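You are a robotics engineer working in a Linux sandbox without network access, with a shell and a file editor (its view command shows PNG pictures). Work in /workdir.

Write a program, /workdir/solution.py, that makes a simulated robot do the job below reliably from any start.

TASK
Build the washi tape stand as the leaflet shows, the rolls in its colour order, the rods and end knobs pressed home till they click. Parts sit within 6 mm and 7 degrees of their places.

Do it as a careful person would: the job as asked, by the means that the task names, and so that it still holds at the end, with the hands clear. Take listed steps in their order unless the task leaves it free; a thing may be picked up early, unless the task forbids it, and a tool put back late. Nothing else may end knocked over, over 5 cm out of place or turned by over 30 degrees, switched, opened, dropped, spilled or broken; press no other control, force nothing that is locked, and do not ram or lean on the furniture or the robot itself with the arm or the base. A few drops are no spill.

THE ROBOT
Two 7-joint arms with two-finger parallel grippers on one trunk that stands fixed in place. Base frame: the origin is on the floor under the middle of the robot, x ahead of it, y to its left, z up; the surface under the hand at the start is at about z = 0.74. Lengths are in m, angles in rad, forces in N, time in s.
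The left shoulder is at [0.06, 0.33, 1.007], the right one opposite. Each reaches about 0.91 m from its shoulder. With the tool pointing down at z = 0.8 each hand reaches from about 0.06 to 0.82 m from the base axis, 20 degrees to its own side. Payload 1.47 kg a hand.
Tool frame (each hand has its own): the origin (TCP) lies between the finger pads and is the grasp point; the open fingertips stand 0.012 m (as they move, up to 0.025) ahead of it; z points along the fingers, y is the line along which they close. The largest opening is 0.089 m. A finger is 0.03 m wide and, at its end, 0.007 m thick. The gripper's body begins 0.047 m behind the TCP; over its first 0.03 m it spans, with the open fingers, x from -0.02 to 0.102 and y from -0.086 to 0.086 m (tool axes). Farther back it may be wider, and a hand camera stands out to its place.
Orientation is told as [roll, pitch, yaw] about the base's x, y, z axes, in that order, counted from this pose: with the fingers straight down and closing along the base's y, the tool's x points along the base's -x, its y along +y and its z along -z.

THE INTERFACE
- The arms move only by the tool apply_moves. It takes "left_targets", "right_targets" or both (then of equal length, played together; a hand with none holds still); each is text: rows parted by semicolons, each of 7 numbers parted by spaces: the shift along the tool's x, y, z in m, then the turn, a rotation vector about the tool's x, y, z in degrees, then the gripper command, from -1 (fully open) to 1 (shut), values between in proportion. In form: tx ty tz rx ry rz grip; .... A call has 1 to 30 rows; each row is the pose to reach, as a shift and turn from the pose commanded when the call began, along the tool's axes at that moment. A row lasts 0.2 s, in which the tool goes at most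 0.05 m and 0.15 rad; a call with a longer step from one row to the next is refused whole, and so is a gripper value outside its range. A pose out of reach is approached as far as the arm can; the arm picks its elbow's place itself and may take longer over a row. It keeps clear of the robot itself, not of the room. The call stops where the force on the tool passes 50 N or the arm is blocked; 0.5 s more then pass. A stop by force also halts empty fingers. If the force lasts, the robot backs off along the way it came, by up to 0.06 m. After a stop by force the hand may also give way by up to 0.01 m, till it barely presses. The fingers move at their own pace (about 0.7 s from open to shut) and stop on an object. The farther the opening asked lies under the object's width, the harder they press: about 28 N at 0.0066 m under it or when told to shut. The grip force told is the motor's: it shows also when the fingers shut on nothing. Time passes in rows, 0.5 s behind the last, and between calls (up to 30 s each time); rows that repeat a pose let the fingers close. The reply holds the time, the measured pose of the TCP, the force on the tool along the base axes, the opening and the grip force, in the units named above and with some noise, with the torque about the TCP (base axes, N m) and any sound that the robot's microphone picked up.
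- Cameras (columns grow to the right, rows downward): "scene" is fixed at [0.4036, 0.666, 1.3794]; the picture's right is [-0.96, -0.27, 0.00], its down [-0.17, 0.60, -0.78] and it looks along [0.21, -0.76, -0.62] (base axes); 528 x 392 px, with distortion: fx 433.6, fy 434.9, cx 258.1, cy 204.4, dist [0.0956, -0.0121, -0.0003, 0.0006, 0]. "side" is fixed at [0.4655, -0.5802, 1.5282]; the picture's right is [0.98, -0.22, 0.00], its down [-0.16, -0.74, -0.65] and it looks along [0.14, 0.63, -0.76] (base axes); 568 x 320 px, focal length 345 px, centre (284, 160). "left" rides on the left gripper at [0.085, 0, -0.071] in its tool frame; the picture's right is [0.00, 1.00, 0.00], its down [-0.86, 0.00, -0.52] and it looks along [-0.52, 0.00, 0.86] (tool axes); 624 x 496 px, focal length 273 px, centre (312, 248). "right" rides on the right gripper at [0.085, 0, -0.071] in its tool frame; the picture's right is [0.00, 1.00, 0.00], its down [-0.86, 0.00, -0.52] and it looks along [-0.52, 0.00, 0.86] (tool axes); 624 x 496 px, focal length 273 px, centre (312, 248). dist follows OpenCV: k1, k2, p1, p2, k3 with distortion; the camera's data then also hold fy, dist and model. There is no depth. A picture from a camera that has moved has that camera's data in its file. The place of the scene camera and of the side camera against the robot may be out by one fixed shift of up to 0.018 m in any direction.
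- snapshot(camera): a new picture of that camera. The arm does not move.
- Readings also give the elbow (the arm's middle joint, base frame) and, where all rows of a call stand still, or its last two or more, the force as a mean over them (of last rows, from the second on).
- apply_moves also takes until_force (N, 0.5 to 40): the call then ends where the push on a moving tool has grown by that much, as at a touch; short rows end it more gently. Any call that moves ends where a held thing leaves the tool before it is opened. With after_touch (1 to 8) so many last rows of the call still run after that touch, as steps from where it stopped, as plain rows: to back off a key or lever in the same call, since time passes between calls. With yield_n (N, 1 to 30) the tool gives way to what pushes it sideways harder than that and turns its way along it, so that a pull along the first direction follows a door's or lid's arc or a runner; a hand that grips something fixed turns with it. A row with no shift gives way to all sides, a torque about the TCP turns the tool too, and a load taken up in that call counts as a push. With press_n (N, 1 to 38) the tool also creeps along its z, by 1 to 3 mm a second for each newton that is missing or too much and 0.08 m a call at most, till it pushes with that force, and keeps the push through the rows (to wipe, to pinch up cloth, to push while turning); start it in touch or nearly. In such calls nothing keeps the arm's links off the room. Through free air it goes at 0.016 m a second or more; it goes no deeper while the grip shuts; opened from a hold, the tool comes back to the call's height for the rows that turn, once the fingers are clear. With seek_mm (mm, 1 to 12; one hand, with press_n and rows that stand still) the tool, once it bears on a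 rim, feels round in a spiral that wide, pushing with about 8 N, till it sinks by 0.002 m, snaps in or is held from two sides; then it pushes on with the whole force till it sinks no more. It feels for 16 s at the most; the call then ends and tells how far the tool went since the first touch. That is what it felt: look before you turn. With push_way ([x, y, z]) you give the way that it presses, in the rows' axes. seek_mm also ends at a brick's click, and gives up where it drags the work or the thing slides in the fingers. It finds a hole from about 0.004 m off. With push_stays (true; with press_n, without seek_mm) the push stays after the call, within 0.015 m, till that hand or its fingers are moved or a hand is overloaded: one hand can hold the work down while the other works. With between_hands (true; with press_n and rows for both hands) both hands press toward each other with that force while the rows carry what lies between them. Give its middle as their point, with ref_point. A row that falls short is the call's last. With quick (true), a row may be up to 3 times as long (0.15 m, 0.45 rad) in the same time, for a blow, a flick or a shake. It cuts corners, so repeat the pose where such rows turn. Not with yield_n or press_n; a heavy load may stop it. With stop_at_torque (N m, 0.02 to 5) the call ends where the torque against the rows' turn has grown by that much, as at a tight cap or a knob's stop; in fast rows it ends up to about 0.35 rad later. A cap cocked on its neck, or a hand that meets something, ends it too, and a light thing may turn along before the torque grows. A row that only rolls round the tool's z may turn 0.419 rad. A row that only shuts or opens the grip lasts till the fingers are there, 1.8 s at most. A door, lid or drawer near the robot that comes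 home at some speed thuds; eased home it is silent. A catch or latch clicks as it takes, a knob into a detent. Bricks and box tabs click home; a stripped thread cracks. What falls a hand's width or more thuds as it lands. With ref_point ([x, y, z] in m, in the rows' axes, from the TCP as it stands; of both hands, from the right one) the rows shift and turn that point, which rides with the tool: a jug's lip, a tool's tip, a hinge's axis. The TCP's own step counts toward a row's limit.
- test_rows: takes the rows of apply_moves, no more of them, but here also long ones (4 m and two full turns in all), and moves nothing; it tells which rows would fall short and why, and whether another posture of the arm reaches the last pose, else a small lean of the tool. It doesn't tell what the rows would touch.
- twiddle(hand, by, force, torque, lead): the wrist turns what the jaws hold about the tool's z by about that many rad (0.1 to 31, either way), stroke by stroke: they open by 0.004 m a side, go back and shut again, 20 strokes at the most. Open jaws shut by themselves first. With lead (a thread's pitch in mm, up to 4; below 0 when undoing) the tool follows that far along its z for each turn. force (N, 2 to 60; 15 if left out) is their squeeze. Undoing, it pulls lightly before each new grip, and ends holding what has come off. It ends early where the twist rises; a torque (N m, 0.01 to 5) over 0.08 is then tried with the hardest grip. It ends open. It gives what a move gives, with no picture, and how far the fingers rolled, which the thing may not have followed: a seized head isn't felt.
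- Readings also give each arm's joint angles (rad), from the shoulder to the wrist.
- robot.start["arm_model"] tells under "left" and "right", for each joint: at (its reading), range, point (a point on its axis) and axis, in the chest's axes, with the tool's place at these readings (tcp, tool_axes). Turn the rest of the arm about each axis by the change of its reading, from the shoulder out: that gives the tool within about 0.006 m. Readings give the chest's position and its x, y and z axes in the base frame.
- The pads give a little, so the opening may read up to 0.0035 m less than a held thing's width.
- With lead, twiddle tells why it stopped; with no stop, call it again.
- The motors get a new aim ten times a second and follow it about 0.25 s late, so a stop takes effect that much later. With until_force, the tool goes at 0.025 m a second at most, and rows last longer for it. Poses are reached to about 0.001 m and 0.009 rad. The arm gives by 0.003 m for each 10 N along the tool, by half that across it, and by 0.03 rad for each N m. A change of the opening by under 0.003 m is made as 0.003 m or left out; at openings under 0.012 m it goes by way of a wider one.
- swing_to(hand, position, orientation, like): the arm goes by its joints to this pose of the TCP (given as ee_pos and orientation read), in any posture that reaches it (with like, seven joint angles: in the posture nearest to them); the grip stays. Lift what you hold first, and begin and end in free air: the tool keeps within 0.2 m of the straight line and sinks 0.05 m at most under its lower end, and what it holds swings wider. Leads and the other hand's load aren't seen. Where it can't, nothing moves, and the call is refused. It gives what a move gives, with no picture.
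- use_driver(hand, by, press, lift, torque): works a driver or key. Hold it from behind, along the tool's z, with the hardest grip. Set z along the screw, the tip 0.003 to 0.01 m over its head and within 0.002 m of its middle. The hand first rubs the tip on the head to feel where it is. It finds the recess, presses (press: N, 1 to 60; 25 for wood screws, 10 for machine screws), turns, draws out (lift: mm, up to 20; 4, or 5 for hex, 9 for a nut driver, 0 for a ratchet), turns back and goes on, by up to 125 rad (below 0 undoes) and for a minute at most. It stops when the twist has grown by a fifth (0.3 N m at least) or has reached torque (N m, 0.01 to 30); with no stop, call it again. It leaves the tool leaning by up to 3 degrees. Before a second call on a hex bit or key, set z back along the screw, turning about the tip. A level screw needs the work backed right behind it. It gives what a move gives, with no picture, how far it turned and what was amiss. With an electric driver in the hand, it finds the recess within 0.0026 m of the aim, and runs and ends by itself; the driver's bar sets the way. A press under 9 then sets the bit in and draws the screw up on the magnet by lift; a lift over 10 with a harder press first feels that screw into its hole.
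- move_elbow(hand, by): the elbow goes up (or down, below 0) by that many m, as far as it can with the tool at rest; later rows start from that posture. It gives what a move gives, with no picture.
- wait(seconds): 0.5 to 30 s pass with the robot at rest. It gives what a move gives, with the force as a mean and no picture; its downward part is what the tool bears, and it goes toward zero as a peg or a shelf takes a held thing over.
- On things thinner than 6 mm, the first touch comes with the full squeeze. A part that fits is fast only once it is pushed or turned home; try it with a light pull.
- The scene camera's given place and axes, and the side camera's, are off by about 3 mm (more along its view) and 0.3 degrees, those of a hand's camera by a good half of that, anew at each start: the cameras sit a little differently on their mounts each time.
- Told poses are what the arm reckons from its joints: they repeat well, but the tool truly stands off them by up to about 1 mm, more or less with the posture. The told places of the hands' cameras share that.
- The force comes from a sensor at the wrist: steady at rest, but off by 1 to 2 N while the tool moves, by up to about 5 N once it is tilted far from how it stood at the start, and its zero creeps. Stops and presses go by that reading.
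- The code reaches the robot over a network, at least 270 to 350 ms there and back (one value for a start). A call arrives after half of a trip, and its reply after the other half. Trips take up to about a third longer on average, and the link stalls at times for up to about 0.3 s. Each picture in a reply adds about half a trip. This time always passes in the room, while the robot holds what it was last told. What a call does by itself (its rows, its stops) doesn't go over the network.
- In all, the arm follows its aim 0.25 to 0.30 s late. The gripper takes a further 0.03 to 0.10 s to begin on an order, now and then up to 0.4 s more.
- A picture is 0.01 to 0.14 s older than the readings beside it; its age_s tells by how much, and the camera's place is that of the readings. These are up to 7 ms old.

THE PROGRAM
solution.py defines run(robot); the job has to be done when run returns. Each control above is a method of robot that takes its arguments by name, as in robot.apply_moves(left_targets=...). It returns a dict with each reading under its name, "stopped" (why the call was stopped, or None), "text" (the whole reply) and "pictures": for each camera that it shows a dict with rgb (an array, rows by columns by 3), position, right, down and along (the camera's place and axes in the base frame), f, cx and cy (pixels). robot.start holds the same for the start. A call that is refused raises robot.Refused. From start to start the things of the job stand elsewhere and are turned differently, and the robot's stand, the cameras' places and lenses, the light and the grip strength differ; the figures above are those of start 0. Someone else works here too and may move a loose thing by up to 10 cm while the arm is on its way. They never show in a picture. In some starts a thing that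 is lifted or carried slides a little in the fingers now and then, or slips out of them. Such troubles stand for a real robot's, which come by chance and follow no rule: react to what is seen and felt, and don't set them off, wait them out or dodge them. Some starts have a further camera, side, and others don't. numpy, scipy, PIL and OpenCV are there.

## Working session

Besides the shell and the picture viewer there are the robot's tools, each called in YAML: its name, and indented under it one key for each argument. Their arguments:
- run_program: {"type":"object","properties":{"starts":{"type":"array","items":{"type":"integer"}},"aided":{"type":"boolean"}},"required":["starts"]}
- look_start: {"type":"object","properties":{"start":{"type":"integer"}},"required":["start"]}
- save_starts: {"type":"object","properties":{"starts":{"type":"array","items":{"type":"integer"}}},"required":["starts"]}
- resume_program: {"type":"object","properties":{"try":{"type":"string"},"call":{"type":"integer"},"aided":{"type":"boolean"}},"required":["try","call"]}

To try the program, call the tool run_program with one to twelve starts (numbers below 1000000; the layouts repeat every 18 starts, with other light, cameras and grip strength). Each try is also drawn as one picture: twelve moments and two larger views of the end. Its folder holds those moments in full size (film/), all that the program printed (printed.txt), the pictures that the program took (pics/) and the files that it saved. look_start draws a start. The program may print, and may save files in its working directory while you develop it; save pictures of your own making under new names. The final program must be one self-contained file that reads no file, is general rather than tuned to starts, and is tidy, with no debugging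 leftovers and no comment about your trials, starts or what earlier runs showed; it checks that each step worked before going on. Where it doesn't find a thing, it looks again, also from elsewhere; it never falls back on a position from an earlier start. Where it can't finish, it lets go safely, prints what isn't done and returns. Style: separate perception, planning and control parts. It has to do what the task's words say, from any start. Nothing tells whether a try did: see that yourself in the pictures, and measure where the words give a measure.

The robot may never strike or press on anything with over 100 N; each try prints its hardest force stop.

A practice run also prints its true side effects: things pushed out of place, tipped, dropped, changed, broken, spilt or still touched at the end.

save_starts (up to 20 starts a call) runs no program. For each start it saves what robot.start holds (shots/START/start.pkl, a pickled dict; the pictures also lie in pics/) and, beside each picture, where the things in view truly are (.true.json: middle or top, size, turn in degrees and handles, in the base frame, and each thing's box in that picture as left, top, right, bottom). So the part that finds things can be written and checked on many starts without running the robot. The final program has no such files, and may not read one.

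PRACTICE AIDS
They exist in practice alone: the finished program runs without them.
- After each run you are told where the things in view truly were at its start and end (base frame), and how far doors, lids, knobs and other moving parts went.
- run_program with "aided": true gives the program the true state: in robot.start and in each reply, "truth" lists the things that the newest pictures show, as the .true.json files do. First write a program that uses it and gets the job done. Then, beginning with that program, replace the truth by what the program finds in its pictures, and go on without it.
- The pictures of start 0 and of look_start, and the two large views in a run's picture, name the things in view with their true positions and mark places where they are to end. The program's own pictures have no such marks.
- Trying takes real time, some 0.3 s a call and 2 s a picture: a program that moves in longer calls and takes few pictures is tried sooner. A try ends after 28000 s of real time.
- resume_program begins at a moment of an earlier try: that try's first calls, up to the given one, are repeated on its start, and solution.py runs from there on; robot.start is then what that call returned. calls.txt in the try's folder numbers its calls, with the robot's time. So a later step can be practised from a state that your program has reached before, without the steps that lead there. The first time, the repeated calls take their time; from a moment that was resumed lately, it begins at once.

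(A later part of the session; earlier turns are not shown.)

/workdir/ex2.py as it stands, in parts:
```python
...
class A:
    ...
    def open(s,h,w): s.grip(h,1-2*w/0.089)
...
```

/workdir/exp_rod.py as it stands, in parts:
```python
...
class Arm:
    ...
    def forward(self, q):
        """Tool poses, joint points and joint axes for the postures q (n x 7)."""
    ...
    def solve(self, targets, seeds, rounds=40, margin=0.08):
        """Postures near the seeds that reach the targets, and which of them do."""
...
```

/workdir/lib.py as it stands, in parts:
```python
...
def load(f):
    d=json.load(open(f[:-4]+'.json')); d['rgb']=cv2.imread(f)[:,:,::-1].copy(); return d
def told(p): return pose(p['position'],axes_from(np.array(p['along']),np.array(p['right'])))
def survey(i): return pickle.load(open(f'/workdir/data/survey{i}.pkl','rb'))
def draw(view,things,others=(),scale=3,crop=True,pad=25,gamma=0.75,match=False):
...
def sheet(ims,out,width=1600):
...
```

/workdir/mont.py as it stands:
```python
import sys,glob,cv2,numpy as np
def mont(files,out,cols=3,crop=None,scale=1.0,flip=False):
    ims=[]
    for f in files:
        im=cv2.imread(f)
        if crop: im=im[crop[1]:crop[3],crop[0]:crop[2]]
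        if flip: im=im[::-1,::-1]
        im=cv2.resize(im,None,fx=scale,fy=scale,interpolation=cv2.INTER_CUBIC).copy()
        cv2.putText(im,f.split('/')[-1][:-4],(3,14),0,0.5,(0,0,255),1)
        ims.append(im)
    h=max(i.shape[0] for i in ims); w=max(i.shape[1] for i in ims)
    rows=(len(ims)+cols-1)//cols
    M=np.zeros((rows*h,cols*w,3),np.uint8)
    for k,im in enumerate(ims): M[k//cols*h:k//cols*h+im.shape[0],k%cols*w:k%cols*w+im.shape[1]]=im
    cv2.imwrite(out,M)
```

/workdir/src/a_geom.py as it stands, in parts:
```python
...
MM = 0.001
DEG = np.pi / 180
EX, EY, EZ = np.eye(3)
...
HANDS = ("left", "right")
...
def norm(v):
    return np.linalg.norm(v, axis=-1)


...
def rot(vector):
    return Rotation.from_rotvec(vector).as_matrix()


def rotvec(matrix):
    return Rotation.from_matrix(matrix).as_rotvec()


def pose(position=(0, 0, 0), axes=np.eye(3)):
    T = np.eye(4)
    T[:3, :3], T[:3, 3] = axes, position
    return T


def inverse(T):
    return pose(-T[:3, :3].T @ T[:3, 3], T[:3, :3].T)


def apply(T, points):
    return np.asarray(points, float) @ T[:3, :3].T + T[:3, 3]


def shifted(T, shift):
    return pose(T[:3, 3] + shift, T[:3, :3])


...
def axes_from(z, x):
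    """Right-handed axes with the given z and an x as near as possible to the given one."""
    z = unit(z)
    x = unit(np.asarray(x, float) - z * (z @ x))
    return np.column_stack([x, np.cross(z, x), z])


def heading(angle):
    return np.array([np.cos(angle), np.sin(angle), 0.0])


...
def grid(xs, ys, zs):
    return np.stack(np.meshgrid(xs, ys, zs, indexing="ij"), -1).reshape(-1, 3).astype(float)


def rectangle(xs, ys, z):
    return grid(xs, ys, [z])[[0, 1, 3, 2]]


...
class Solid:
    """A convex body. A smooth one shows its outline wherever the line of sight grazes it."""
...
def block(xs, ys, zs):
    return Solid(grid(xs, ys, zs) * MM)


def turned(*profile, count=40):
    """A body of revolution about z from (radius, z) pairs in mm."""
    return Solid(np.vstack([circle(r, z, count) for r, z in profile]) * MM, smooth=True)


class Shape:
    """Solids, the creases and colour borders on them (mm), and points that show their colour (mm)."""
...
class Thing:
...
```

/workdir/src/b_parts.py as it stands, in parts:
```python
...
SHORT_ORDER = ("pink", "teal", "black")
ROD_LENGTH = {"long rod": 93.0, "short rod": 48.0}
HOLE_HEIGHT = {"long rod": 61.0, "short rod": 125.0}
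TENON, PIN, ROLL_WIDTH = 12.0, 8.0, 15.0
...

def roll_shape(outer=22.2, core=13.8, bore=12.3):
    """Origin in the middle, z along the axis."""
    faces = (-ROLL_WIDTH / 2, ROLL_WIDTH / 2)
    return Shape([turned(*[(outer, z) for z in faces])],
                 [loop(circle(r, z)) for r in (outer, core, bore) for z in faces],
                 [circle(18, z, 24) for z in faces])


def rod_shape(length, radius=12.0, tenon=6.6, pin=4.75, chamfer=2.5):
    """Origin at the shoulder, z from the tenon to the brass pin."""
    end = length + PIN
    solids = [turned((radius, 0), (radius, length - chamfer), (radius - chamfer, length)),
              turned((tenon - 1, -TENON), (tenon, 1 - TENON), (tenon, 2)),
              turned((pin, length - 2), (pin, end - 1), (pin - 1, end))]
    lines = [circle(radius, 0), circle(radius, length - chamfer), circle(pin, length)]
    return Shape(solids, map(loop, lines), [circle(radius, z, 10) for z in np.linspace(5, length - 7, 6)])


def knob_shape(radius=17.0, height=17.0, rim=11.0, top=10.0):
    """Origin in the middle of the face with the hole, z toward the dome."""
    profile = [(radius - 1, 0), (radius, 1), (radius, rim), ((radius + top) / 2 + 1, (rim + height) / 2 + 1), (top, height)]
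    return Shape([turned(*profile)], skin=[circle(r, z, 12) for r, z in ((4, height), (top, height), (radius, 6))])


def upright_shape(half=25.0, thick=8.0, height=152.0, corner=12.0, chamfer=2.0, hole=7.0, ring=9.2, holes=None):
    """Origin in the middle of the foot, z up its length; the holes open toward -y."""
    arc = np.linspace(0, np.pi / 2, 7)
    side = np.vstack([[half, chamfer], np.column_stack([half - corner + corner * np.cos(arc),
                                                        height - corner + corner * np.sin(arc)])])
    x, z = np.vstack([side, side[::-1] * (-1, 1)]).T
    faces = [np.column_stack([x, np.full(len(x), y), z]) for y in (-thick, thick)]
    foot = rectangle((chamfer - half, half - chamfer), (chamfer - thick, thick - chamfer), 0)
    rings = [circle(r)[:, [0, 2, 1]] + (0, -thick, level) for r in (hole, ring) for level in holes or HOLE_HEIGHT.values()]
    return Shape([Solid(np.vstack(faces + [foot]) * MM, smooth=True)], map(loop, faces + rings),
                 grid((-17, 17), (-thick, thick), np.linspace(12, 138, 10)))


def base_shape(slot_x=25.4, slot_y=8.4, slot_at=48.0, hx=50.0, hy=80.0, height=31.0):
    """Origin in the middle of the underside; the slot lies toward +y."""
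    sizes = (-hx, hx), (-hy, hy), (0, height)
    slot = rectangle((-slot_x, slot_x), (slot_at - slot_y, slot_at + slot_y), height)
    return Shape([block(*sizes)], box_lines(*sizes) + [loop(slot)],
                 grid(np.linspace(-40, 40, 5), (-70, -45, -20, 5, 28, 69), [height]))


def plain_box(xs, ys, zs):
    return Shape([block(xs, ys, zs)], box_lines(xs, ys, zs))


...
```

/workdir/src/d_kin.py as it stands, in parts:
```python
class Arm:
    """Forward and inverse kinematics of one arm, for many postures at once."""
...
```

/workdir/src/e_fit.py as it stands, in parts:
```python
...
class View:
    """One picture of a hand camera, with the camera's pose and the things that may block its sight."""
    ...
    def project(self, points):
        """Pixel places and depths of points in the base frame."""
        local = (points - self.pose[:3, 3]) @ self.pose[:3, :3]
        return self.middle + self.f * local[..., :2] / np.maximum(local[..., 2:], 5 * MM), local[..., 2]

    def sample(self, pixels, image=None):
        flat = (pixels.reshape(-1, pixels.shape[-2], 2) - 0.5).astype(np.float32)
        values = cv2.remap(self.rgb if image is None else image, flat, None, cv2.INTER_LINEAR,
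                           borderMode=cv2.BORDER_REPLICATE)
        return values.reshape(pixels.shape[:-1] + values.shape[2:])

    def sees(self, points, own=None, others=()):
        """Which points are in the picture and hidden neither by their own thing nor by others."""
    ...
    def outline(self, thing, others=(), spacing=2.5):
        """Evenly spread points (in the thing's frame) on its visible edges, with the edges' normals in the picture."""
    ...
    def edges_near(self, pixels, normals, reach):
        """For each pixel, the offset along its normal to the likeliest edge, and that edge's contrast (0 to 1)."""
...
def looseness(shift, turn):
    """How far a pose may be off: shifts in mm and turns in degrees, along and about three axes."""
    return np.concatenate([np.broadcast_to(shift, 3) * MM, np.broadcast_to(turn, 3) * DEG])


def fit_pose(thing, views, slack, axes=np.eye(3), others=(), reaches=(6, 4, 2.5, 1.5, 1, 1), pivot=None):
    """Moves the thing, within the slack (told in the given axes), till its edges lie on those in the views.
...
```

```bash
cd /workdir; cat > src/c_hand.py <<'EOF'
# ======================================================================================
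# Models: the robot (sizes in mm)
# ======================================================================================

WIDEST = 0.0888


def fingertip_z(opening):
    """How far ahead of the TCP the fingers end: they swing forward as they close."""
    return (np.sqrt(55 ** 2 - (opening / MM / 2 - 8.94) ** 2) - 30.04) * MM


def finger_outline():
    """The straight edges of the open fingers that stand free against the room in the hand's own camera."""
    inner, lines = WIDEST / MM / 2, []
    for s in (-1, 1):
        lines += [[(-14.4, s * inner, -20), (-14.4, s * inner, 6)],
                  [(-9, s * inner, 10.95), (10, s * inner, 10.95)],
                  [(15, s * (inner + 2.8), 10.75), (15, s * (inner + 6.2), 10.75)],
                  [(15, s * (inner + 7.5), 9), (15, s * (inner + 7.5), -3)],
                  [(15, s * (inner + 8.4), -9), (15, s * (inner + 8.4), -25)]]
    return Shape([block((-20, 26), (-52, 52), (-100, -60))], [np.array(lines)])


EOF
cat > dims.py <<'EOF'
from lib import *
from scipy.spatial import cKDTree
MOUNT=pose((85*MM,0,-70.8*MM),axes_from((-0.5173,0,0.8558),EY))
def calib(pics):
    f=fit_pose(Thing('f',finger_outline(),np.eye(4)),[View(p,MOUNT) for p in pics],looseness(2,0.2),reaches=(12,8,5,3,2,1.5,1,1),pivot=MOUNT[:3,3])
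    return inverse(f.pose)@MOUNT
def fingers(w=WIDEST):
    tip=fingertip_z(w)/MM; h=w/MM/2
    return Shape([block((-15,15),(s*h,s*(h+9)),(tip-40,tip)) for s in (-1,1)]+[block((-15,15),(s*h,s*(h+35)),(tip-70,tip-40)) for s in (-1,1)]+[block((-20,26),(-52,52),(-100,-47))])
def views(files,w=None,M=None):
    pics=[load(f) for f in files]; M=calib(pics) if M is None else M
    return [View(p,told(p)@inverse(MOUNT)@M,[Thing('h',fingers(w or WIDEST),told(p)@inverse(MOUNT))]) for p in pics]
def fit_dims(make,par,T,vs,slack,free,others=(),rounds=5):
    par=dict(par); Ts=[fit_pose(Thing('t',make(**par),T),[v],slack,others=others,reaches=(10,6,4,2.5,1.5,1)).pose for v in vs]
    for r in range(rounds):
        sh=make(**par); alt=[make(**{**par,k:par[k]+0.2}) for k in free]; A=[];b=[];W=[]
        for n,v in enumerate(vs):
            t=Thing('t',sh,Ts[n]); P,N=v.outline(t,others,spacing=1.5)
            uv,_=v.project(apply(t.pose,P)); o,c=v.edges_near(uv,N,2 if r<2 else 1.2)
            def sig(t2):
                P2,N2=v.outline(t2,others,spacing=0.5); u2,_=v.project(apply(t2.pose,P2))
                k=cKDTree(np.hstack([u2,4*N2**2,5.6*N2[:,:1]*N2[:,1:]])).query(np.hstack([uv,4*N**2,5.6*N[:,:1]*N[:,1:]]))[1]
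                return np.clip(((u2[k]-uv)*N).sum(1),-1,1)
            J=np.zeros((len(P),len(free)+6*len(vs))); z=sig(t)
            for k,s2 in enumerate(alt): J[:,k]=(sig(Thing('t',s2,Ts[n]))-z)/0.2
            Pw=apply(t.pose,P)
            for k in range(6):
                d=np.eye(3)[k%3]; Q=Pw+(d*1e-5 if k<3 else np.cross(d*1e-4,Pw-t.centre))
                J[:,len(free)+6*n+k]=((v.project(Q)[0]-uv)*N).sum(1)/(1e-5 if k<3 else 1e-4)*slack[k]
            A.append(J);b.append(o);W.append(c/(1+(o/0.7)**2))
        A=np.vstack(A);b=np.concatenate(b);W=np.concatenate(W)
        pr=np.zeros(A.shape[1])
        for n in range(len(vs)):
            c0=apply(T,sh.centre); pr[len(free)+6*n:len(free)+6*n+6]=np.r_[apply(Ts[n],sh.centre)-c0,rotvec(Ts[n][:3,:3]@T[:3,:3].T)]/slack
        x=np.linalg.solve(A.T@(W[:,None]*A)+np.eye(A.shape[1]),A.T@(W*b)-pr)
        for k,name in enumerate(free): par[name]+=float(x[k])
        for n in range(len(vs)):
            d=x[len(free)+6*n:][:6]*slack; c0=apply(Ts[n],sh.centre); R=rot(d[3:]); Ts[n]=pose(c0+d[:3]-R@c0,R)@Ts[n]
    print({k:round(v,2) for k,v in par.items()},'rms',np.sqrt((W*b*b).sum()/W.sum()).round(3))
    for t in Ts: print('   ',(t[:3,3]-T[:3,3])/MM,rotvec(t[:3,:3]@T[:3,:3].T)/DEG)
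    return [Thing('t',make(**par),t) for t in Ts]
EOF
cat > t4.py <<'EOF'
from dims import *
F=sorted(glob.glob('runs/004_start10/pics/0[0-9][0-9]_left.png'))[1:]
V=views(F); ims=[]
def go(make,par,T,idx,slack,free):
    vs=[V[i] for i in idx]; ts=fit_dims(make,par,T,vs,slack,free)
    ims.extend(draw(v,[t],scale=3,pad=8) for v,t in zip(vs,ts))
T=pose((0.305,0.001-0.076,0.757),axes_from(EY,-EX*1))
T=pose(T[:3,3],np.column_stack([EX,-EZ,EY]))
go(lambda h1,h2,**k:upright_shape(holes=(h1,h2),**k),dict(half=25,height=152,corner=12,hole=7,ring=9.2,h1=61,h2=125,chamfer=2),T,[0],looseness([2,2,0.3],[.2,.2,1]),['half','height','corner','hole','ring','h1','h2'])
go(knob_shape,dict(radius=17,rim=11,top=10,height=17),pose((0.295,0.155,0.749)),[4,5],looseness([1,1,0.3],0.1),['radius','rim','top','height'])
go(roll_shape,dict(outer=22.2,core=13.8,bore=12.3),pose((0.432,0.126,0.7565)),[2,4,10],looseness([1,1,0.3],0.1),['outer','core','bore'])
go(rod_shape,dict(length=48,radius=12,tenon=6.6,pin=4.75,chamfer=2.5),pose(np.array((0.53,0.076,0.761))+heading(75*DEG)*0.022,axes_from(-heading(75*DEG),EZ)),[2,9],looseness([1,1,0.3],[0.3,0.3,2]),['length','radius','tenon','pin','chamfer'])
go(rod_shape,dict(length=93,radius=12,tenon=6.6,pin=4.75,chamfer=2.5),pose((0.48,0.25,0.765)),[6,8],looseness([1,1,0.3],1),['length','radius','pin','chamfer'])
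sheet(ims,'v/a.png')
go(base_shape,dict(slot_x=25.4,slot_y=8.4,slot_at=48,hx=50,hy=80,height=31),pose((0.45,0,0.749)),[2,3,11],looseness([1,1,0.3],0.3),['slot_x','slot_y','slot_at','hx','hy'])
EOF
time python3 t4.py
```

```text
{'half': 24.58, 'height': 152.8, 'corner': 12.01, 'hole': 7.63, 'ring': 8.58, 'h1': 61.05, 'h2': 124.95, 'chamfer': 2} rms 0.306
    [-0.7043  0.4415 -0.1599] [ 0.0884 -0.0128  0.1618]
{'radius': 16.58, 'rim': 13.68, 'top': 11.19, 'height': 15.28} rms 0.178
    [-1.2432 -0.4192  0.0551] [0.005  0.0054 0.0002]
    [-2.1823  0.8753 -0.3105] [-0.0025 -0.0008  0.0003]
{'outer': 21.68, 'core': 14.24, 'bore': 12.45} rms 0.257
    [-0.7235 -1.8851 -0.1684] [0.0618 0.0011 0.0002]
    [-2.3648  0.358  -0.6543] [ 0.0046 -0.0118  0.0001]
    [-0.4974 -0.8828  0.2424] [ 0.0056 -0.0031  0.0007]
{'length': 47.07, 'radius': 11.99, 'tenon': 6.47, 'pin': 4.4, 'chamfer': 1.13} rms 0.697
    [-0.0445 -1.6057 -0.1248] [-0.0237  0.0049  1.0887]
    [-0.7688 -0.7888  0.0407] [ 0.0286 -0.0064  0.9705]
{'length': 91.77, 'radius': 12.06, 'tenon': 6.6, 'pin': 4.93, 'chamfer': 2.58} rms 0.25
    [-0.8679 -0.5782 -0.2135] [ 0.0637 -0.35   -0.123 ]
    [-0.6854 -0.6986  0.09  ] [0.1345 0.0568 0.0112]
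{'slot_x': 24.92, 'slot_y': 8.09, 'slot_at': 47.5, 'hx': 49.32, 'hy': 78.98, 'height': 31} rms 0.124
    [-0.5896 -0.1594 -0.8713] [ 0.2035 -0.0825  0.1392]
    [-0.7884  0.079  -0.6825] [ 0.0009 -0.0234  0.2111]
    [-0.618  -0.4965  0.8137] [ 0.0737 -0.0001  0.0836]
real	0m2.721s
user	0m2.693s
sys	0m0.178s
```

View /workdir/v/a.png

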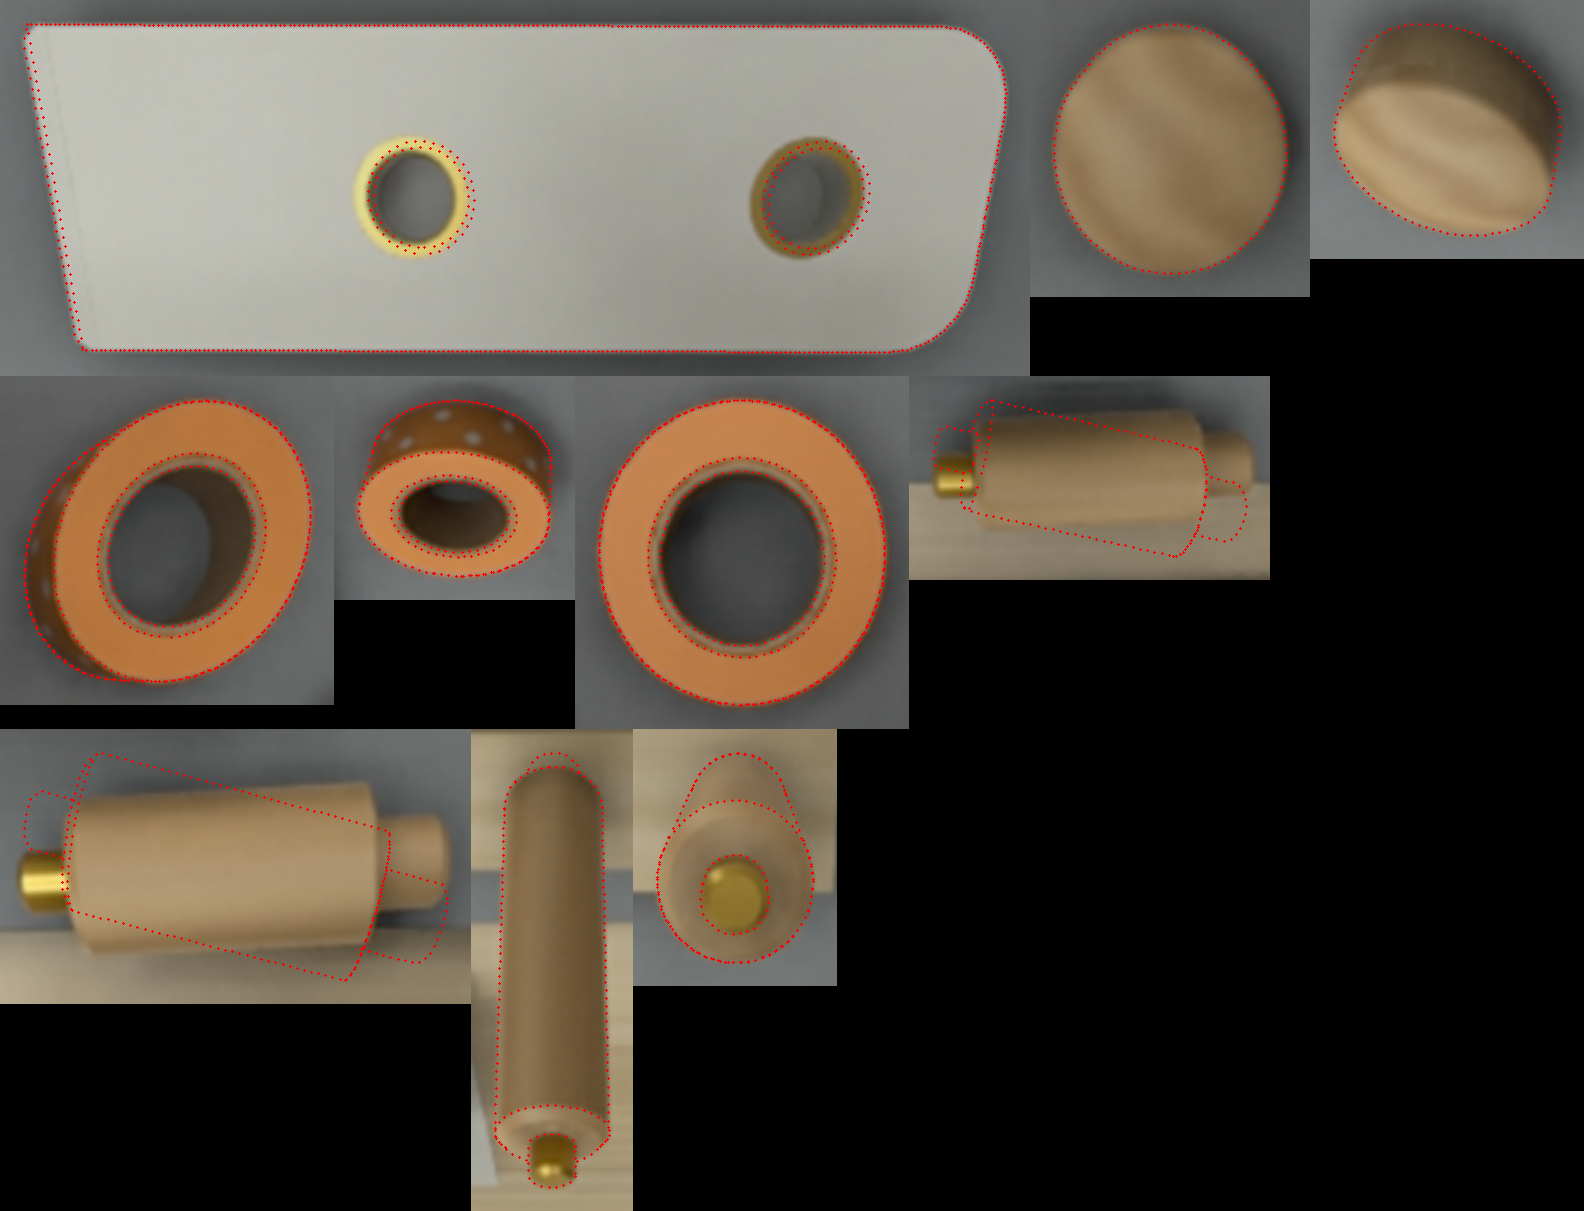

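```bash
cd /workdir; python3 - <<'EOF'
s=open('dims.py').read()
s=s.replace("def views(files,w=None,M=None):","def views(files,w=None,M=None,dz=0.0013):").replace("View(p,told(p)@inverse(MOUNT)@M,[Thing('h',fingers(w or WIDEST),told(p)@inverse(MOUNT))])","View(p,shifted(told(p),dz*EZ)@inverse(MOUNT)@M,[Thing('h',fingers(w or WIDEST),shifted(told(p),dz*EZ)@inverse(MOUNT))])")
open('dims.py','w').write(s)
s=open('t4.py').read()
s=s.replace("h1=61,h2=125,chamfer=2),T,[0]","h1=59.5,h2=123.5,chamfer=1),T,[0]").replace("75*DEG","93*DEG").replace("dict(length=48,","dict(length=47,").replace("[0.3,0.3,2]","[0.3,0.3,5]")
s=s.replace("draw(v,[t],scale=3,pad=8)","draw(v,[t],scale=3,pad=8)")
s=s.replace("sheet(ims,'v/a.png')","sheet([ims[0],ims[6],ims[7]],'v/a.png')")
open('t4.py','w').write(s)
EOF
python3 t4.py; ls runs/007_start10/pics runs/009_start10/pics runs/011_start10/pics runs/013_start10/pics runs/015_start10/pics runs/016_start10/pics runs/017_start10/pics | grep -v json | tr '\n' ' '
```

```text
{'half': 24.83, 'height': 154.01, 'corner': 12.09, 'hole': 7.34, 'ring': 9.33, 'h1': 59.63, 'h2': 124.27, 'chamfer': 1} rms 0.177
    [-0.7193  0.0505 -0.2517] [ 0.0465 -0.0154  0.1651]
{'radius': 16.71, 'rim': 13.97, 'top': 10.97, 'height': 15.7} rms 0.169
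    [-1.0434 -0.4187  0.0538] [0.0051 0.0049 0.0002]
    [-1.198   0.3463 -0.2001] [-0.0021 -0.0007  0.0002]
{'outer': 21.88, 'core': 14.37, 'bore': 12.56} rms 0.258
    [-0.8854 -1.2251 -0.2157] [ 0.0499 -0.0008  0.0003]
    [-1.0086  0.1227 -0.4279] [ 0.0033 -0.0139  0.    ]
    [-0.5067 -0.8969  0.304 ] [ 0.0051 -0.0031  0.0007]
{'length': 46.66, 'radius': 12.23, 'tenon': 6.97, 'pin': 4.8, 'chamfer': 2.07} rms 0.336
    [-1.1749 -1.1535 -0.2703] [-0.0773 -0.0054 -0.1512]
    [-0.3905 -1.6519  0.1755] [ 0.0171 -0.0092 -0.2979]
{'length': 92.67, 'radius': 12.1, 'tenon': 6.6, 'pin': 4.94, 'chamfer': 2.58} rms 0.244
    [ 0.2023 -0.5701 -0.1207] [ 0.0647 -0.6133 -0.0895]
    [-0.5754 -0.6999  0.08  ] [0.1323 0.041  0.0241]
{'slot_x': 25.11, 'slot_y': 8.15, 'slot_at': 47.84, 'hx': 49.68, 'hy': 79.56, 'height': 31} rms 0.12
    [-0.6004 -0.503  -0.6249] [ 0.1832 -0.0813  0.139 ]
    [-0.4383 -0.5527 -0.3525] [-0.0037 -0.044   0.2109]
    [-0.6173 -0.5     0.5448] [ 0.0718 -0.0082  0.0851]
runs/007_start10/pics: 000_left.png 000_right.png 000_scene.png 000_side.png 006_right.png 009_right.png 012_right.png 017_right.png 021_right.png 022_scene.png  runs/009_start10/pics: 051_right.png  runs/011_start10/pics: 060_right.png 064_right.png 066_right.png 070_right.png 074_left.png 077_right.png 079_scene.png  runs/013_start10/pics: 082_right.png 089_right.png 104_right.png  runs/015_start10/pics: 106_right.png 123_right.png  runs/016_start10/pics: 129_right.png 131_right.png 133_right.png 136_right.png 137_scene.png 140_right.png 144_right.png 147_right.png 149_right.png 153_right.png  runs/017_start10/pics: 155_right.png 163_right.png 165_right.png 167_right.png 170_right.png 173_left.png 176_scene.png 179_right.png 181_right.png 183_right.png 202_right.png 
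```

View /workdir/v/a.png

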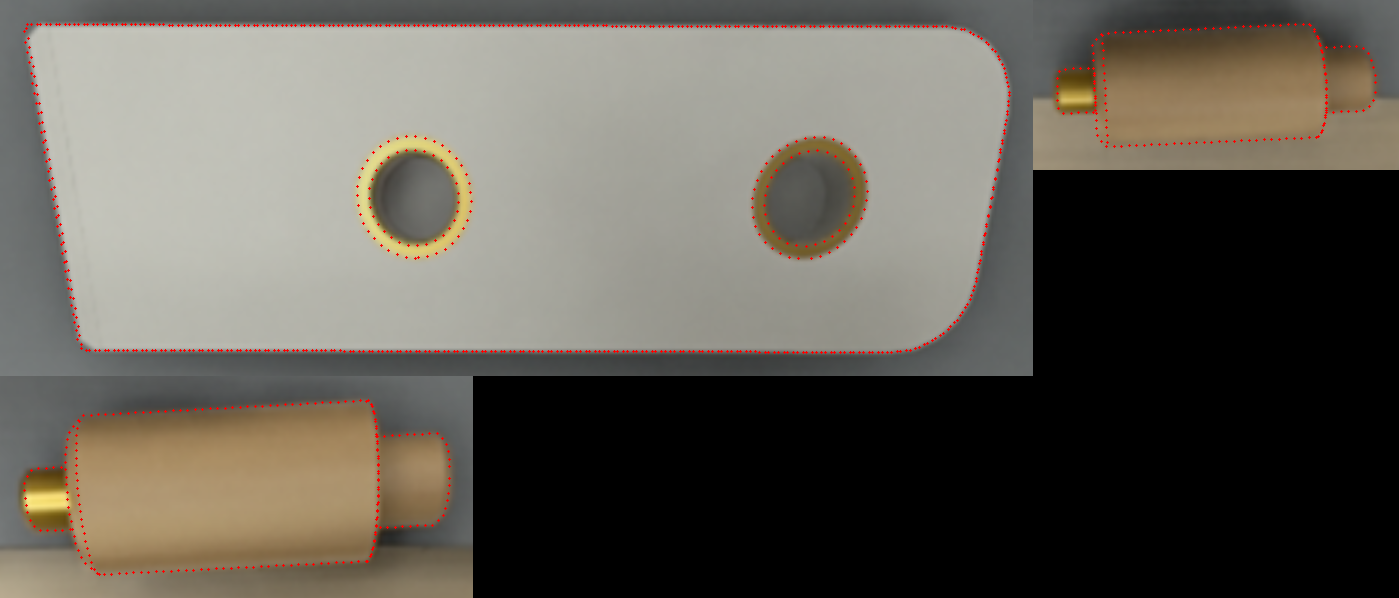

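```bash
cd /workdir; python3 -c "
from mont import mont
f=['007_start10/pics/006','007_start10/pics/009','007_start10/pics/012','007_start10/pics/017','007_start10/pics/021','009_start10/pics/051','011_start10/pics/064','011_start10/pics/066','011_start10/pics/070','011_start10/pics/077','013_start10/pics/082','015_start10/pics/123']
mont(['runs/'+x+'_right.png' for x in f],'v/a.png',cols=4,crop=(112,0,512,420),scale=1.0)
"
```

```text
(no output)
```

View /workdir/v/a.png

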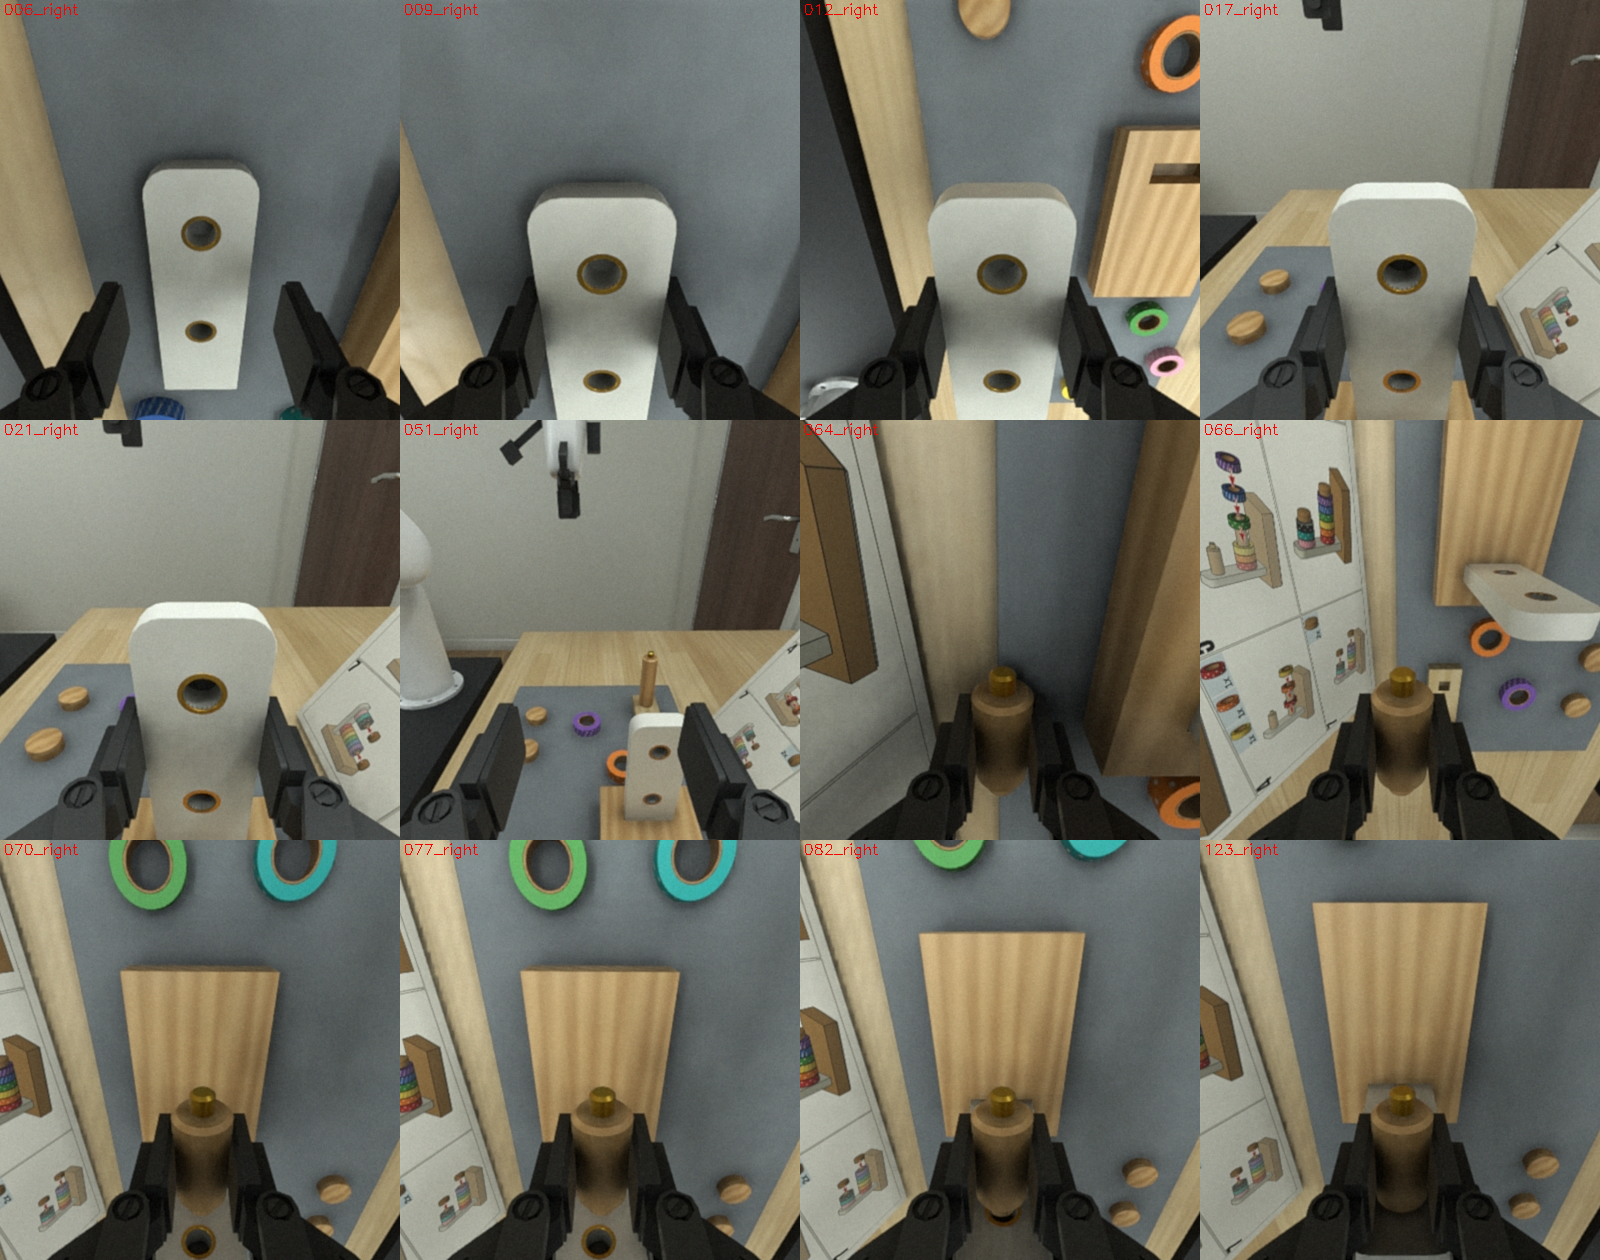

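```bash
cd /workdir; cat > t5.py <<'EOF'
from dims import *
R=lambda x:'runs/'+x+'_right.png'
M=calib([load(R(x)) for x in ('007_start10/pics/000','007_start10/pics/006','009_start10/pics/051')]); print(M[:3,3])
ims=[]
def go(make,par,T,vs,slack,free,**k):
    ts=fit_dims(make,par,T,vs,slack,free,**k); ims.extend(draw(v,[t],scale=3,pad=8) for v,t in zip(vs,ts)); return ts
up=lambda h1,h2,**k:upright_shape(holes=(h1,h2),**k)
P=dict(half=25,height=153.5,corner=12,hole=7.3,ring=9.4,h1=59.6,h2=124.2,chamfer=1,thick=8)
T=pose((0.305,0.001-0.0765,0.757),np.column_stack([EX,-EZ,EY]))
vs=views([R('007_start10/pics/006')],M=M,dz=-0.0012)
go(up,P,T,vs,looseness([2,2,2],[.2,.2,1]),['height','corner','hole','ring','h1','h2'])
vs=views([R('007_start10/pics/009')],w=0.049,M=M,dz=-0.0012)
go(up,P,T,vs,looseness([2,2,2],[.2,.2,1]),['height','corner','hole','ring','h1','thick'])
base=Thing('b',BASE,pose((0.45,0,0.749)))
vs=views([R('009_start10/pics/051')],M=M,dz=-0.0012)+views([R('011_start10/pics/066')],w=0.024,M=M,dz=-0.0012)
go(up,P,pose((0.45,0.048,0.755)),vs,looseness([2,2,2],[2,2,1]),['h1','h2','thick'],others=[base])
sheet(ims,'v/a.png')
EOF
python3 t5.py
```

```text
[ 0.0854 -0.0007 -0.0715]
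{'half': 25, 'height': 153.51, 'corner': 12.02, 'hole': 7.06, 'ring': 9.18, 'h1': 58.7, 'h2': 123.63, 'chamfer': 1, 'thick': 8} rms 0.212
    [-0.3418  2.1794  0.3274] [-0.0489  0.0074  0.17  ]
{'half': 25, 'height': 154.25, 'corner': 12.13, 'hole': 7.21, 'ring': 9.25, 'h1': 58.9, 'h2': 124.2, 'chamfer': 1, 'thick': 7.61} rms 0.216
    [-0.2816  1.3195  0.1262] [ 0.1619  0.0568 -0.1521]
{'half': 25, 'height': 153.5, 'corner': 12, 'hole': 7.3, 'ring': 9.4, 'h1': 59.12, 'h2': 123.78, 'chamfer': 1, 'thick': 8.0} rms 0.336
    [-1.755   1.0466  2.9998] [-0.008   0.0459  0.6456]
    [ 0.9009 -1.2092  2.0097] [-0.3201 -0.4903 -0.3879]
```

View /workdir/v/a.png

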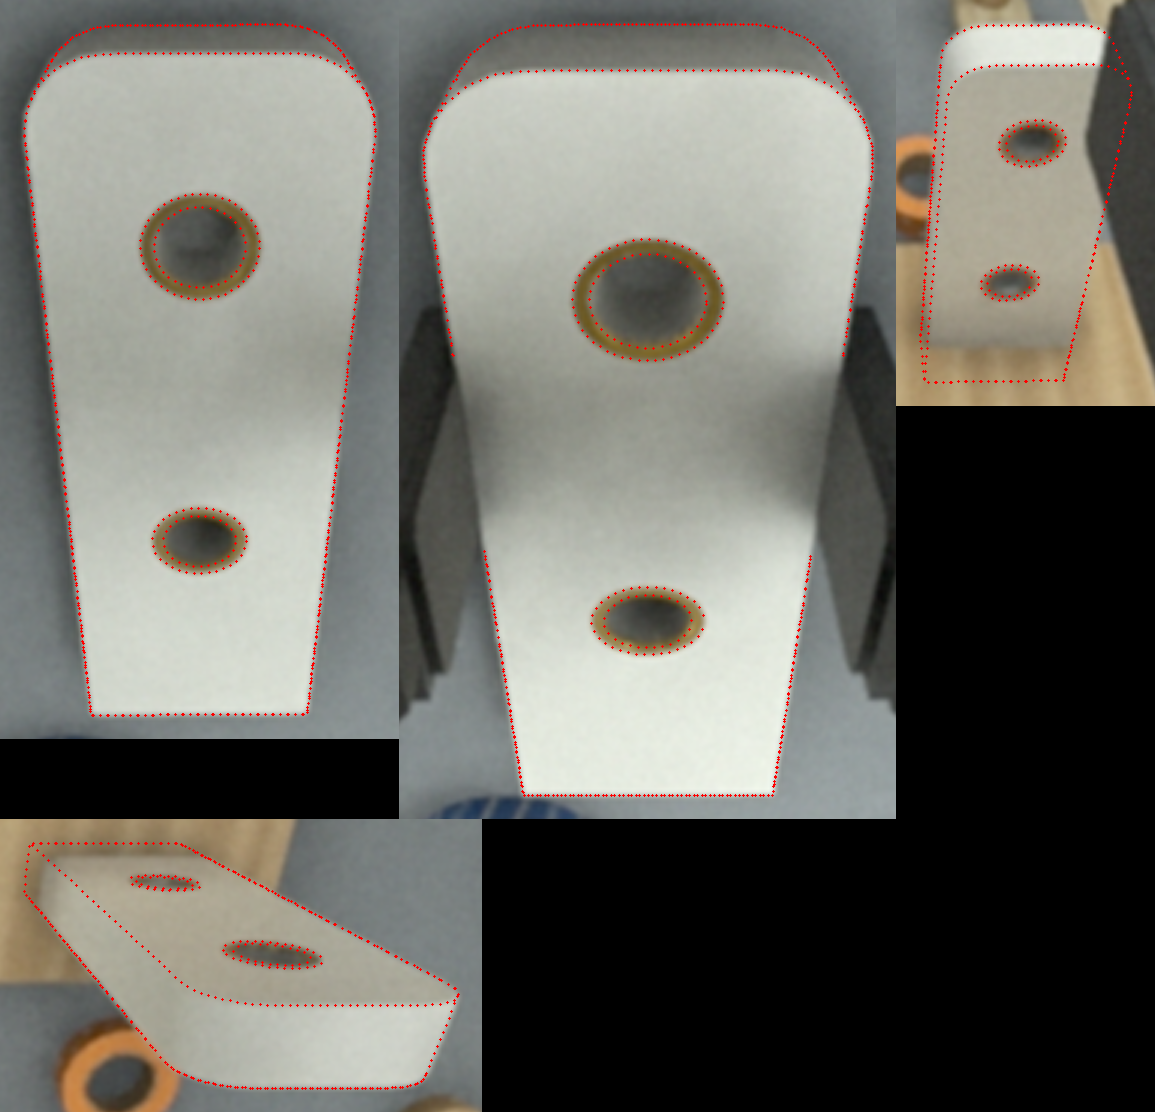

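```bash
cd /workdir; python3 - <<'EOF'
s=open('src/b_parts.py').read()
s=s.replace('{"long rod": 61.0, "short rod": 125.0}','{"long rod": 58.0, "short rod": 123.0}').replace('{"long rod": 93.0, "short rod": 48.0}','{"long rod": 92.5, "short rod": 47.5}')
s=s.replace("outer=22.2, core=13.8, bore=12.3","outer=22.0, core=14.4, bore=12.6").replace("tenon=6.6, pin=4.75","tenon=6.8, pin=4.9")
s=s.replace("radius=17.0, height=17.0, rim=11.0, top=10.0","radius=16.8, height=16.0, rim=13.5, top=11.0")
s=s.replace("height=152.0, corner=12.0, chamfer=2.0, hole=7.0, ring=9.2","height=153.0, corner=12.0, hole=7.1, ring=9.2")
s=s.replace("[[half, chamfer], np","[[half, 0], np").replace("    foot = rectangle((chamfer - half, half - chamfer), (chamfer - thick, thick - chamfer), 0)\n","").replace("np.vstack(faces + [foot])","np.vstack(faces)")
s=s.replace("slot_x=25.4, slot_y=8.4","slot_x=25.3, slot_y=8.25")
s+='''HOLDER = plain_box((-22.5, 22.5), (-60, 60), (0, 16))


''' 
s=s.replace("0))])\n\n\nHOLDER","0))])\nHOLDER")
open('src/b_parts.py','w').write(s)
s=open('src/c_hand.py').read()
s=s.rstrip('\n')+'''


def slab(xs, *outline):
    """The convex body with the given (y, z) outline, between two values of x."""
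    return Solid(np.array([(x, y, z) for x in xs for y, z in outline], float) * MM)


def palm_solids():
    camera = [(x, y, z) for x, z in ((72, -74), (99, -59), (113, -81), (86, -96)) for y in (-14, 14)]
    stalk = [(x, y, z) for x, z in ((30, -112), (74, -78), (86, -94), (36, -128)) for y in (-12, 12)]
    body = np.vstack([grid((-20, 26), (-52, 52), [-47]), grid((-37, 37), (-52, 52), (-110, -150))])
    return [Solid(body * MM), block((-57, -30), (-18, 18), (-114, -78)), Solid(np.array(stalk) * MM),
            Solid(np.array(camera) * MM), turned((50, -150), (55, -160), (45, -185), (42, -292), count=10)]


PALM = palm_solids()


def hand_shape(opening, whole=True):
    """The gripper in the tool frame; without `whole`, only what its own camera can see of it."""
    inner, tip, solids = opening / MM / 2, fingertip_z(opening) / MM, []
    for s in (-1, 1):
        pad = [(0, 0), (7.5, 0), (9, -20), (10, -38), (0, -38)]
        shank = [(2, -36), (18, -34), (34, -56), (30, -68), (8, -52)]
        knuckle = [(20, -56), (47, -66), (44, -86)]
        for xs, outline in (((-15, 15), pad), ((-15, 15), shank), ((-8, 8), knuckle)):
            corners = [(s * (inner + y), tip + z) for y, z in outline]
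            solids.append(slab(xs, *corners, *[(s * 40, -110), (s * 56, -110)] * (outline is knuckle)))
    return Shape(solids + (PALM if whole else PALM[:1]))


'''
open('src/c_hand.py','w').write(s)
EOF
cat > t6.py <<'EOF'
from lib import *
MOUNT=pose((85*MM,0,-70.8*MM),axes_from((-0.5173,0,0.8558),EY))
def calib(pics):
    f=fit_pose(Thing('f',finger_outline(),np.eye(4)),[View(p,MOUNT) for p in pics],looseness(2,0.2),reaches=(12,8,5,3,2,1.5,1,1),pivot=MOUNT[:3,3])
    return inverse(f.pose)@MOUNT
HS=hand_shape(WIDEST,False)
def sviews(i):
    log,tr=survey(i); M={h:calib([p for hh,T,p in log if hh==h]) for h in HANDS}
    return [View(p,T@M[h],[Thing('hand',HS,T)]) for h,T,p in log],tr
if __name__=='__main__':
  st=pickle.load(open('shots/0/start.pkl','rb')); a=Arm(st,'right'); print(a.points,a.axes,a.rest,a.low,a.high,sep='\n')
  T,P,A=a.forward(np.array([0,0,0,np.pi/2,0,np.pi/2,0.])); print(P[0],A[0],T[0])
  ims=[]
  for i in (1,4,6,9,13,16):
    V,tr=sviews(i); b=[t for t in tr if t['name']=='project board'][0]['centre']
    G=grid(np.arange(0.26,-0.26,-0.002)+b[0],np.arange(0.45,-0.45,-0.002)+b[1],[0.762]); acc=0;W=0
    for v in V:
        uv,d=v.project(G); s=v.sees(G); c=v.sample(uv.reshape(260,450,2)).reshape(-1,3)
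        on=s&(np.abs(G[:,0]-b[0])<0.14)&(np.abs(G[:,1]-b[1])<0.32); g=np.median(c[on],0)
        w=s*((v.pose[2,3]-0.762)/norm(G-v.pose[:3,3])**3)**2; acc=acc+w[:,None]*c/g; W=W+w
    im=np.clip(acc/(W[:,None]+1e-9)*110,0,255).reshape(260,450,3)[:,:,::-1].astype(np.uint8)
    ims.append(cv2.resize(im,None,fx=1.7,fy=1.7))
  sheet(ims,'v/a.png')
EOF
time python3 t6.py
```

```text
[[ 0.0601 -0.3301  1.0069]
 [ 0.0601 -0.3301  1.0069]
 [ 0.0503 -0.4169  1.2866]
 [ 0.0948 -0.3908  1.2963]
 [ 0.3797 -0.1915  1.247 ]
 [ 0.3797 -0.1915  1.247 ]
 [ 0.4395 -0.1446  1.1499]]
[[ 0.      0.      1.    ]
 [-0.9936  0.1131  0.    ]
 [-0.0337 -0.2963  0.9545]
 [-0.5295  0.8153  0.2344]
 [ 0.7369  0.5789 -0.3491]
 [-0.6179  0.7862 -0.0003]
 [-0.0004 -0.0007 -1.    ]]
[ 1.457  -0.3028 -0.9043  2.129  -0.2531  1.2149 -2.4768]
[-3.0543 -2.0246 -3.0543 -0.0524 -3.0543 -1.6581 -3.0543]
[3.0543 2.0595 3.0543 3.1591 3.0543 3.1067 3.0543]
[[ 0.0601 -0.3301  1.0069]
 [ 0.0601 -0.3301  1.0069]
 [ 0.0602 -0.3301  1.2999]
 [ 0.1126 -0.3301  1.2999]
 [ 0.4551 -0.3299  1.3774]
 [ 0.4551 -0.3299  1.3774]
 [ 0.5312 -0.3299  1.2804]] [[ 0.      0.      1.    ]
 [-0.0004  1.      0.    ]
 [-0.     -0.      1.    ]
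 [-0.0005  1.      0.    ]
 [ 1.      0.0005  0.0001]
 [-0.0005  1.     -0.    ]
 [ 0.0001 -0.     -1.    ]] [[ 1.      0.0004  0.0001  0.5313]
 [ 0.0004 -1.     -0.     -0.3299]
 [ 0.0001  0.     -1.      1.1306]
 [ 0.      0.      0.      1.    ]]
real	0m3.040s
user	0m5.606s
sys	0m0.108s
```

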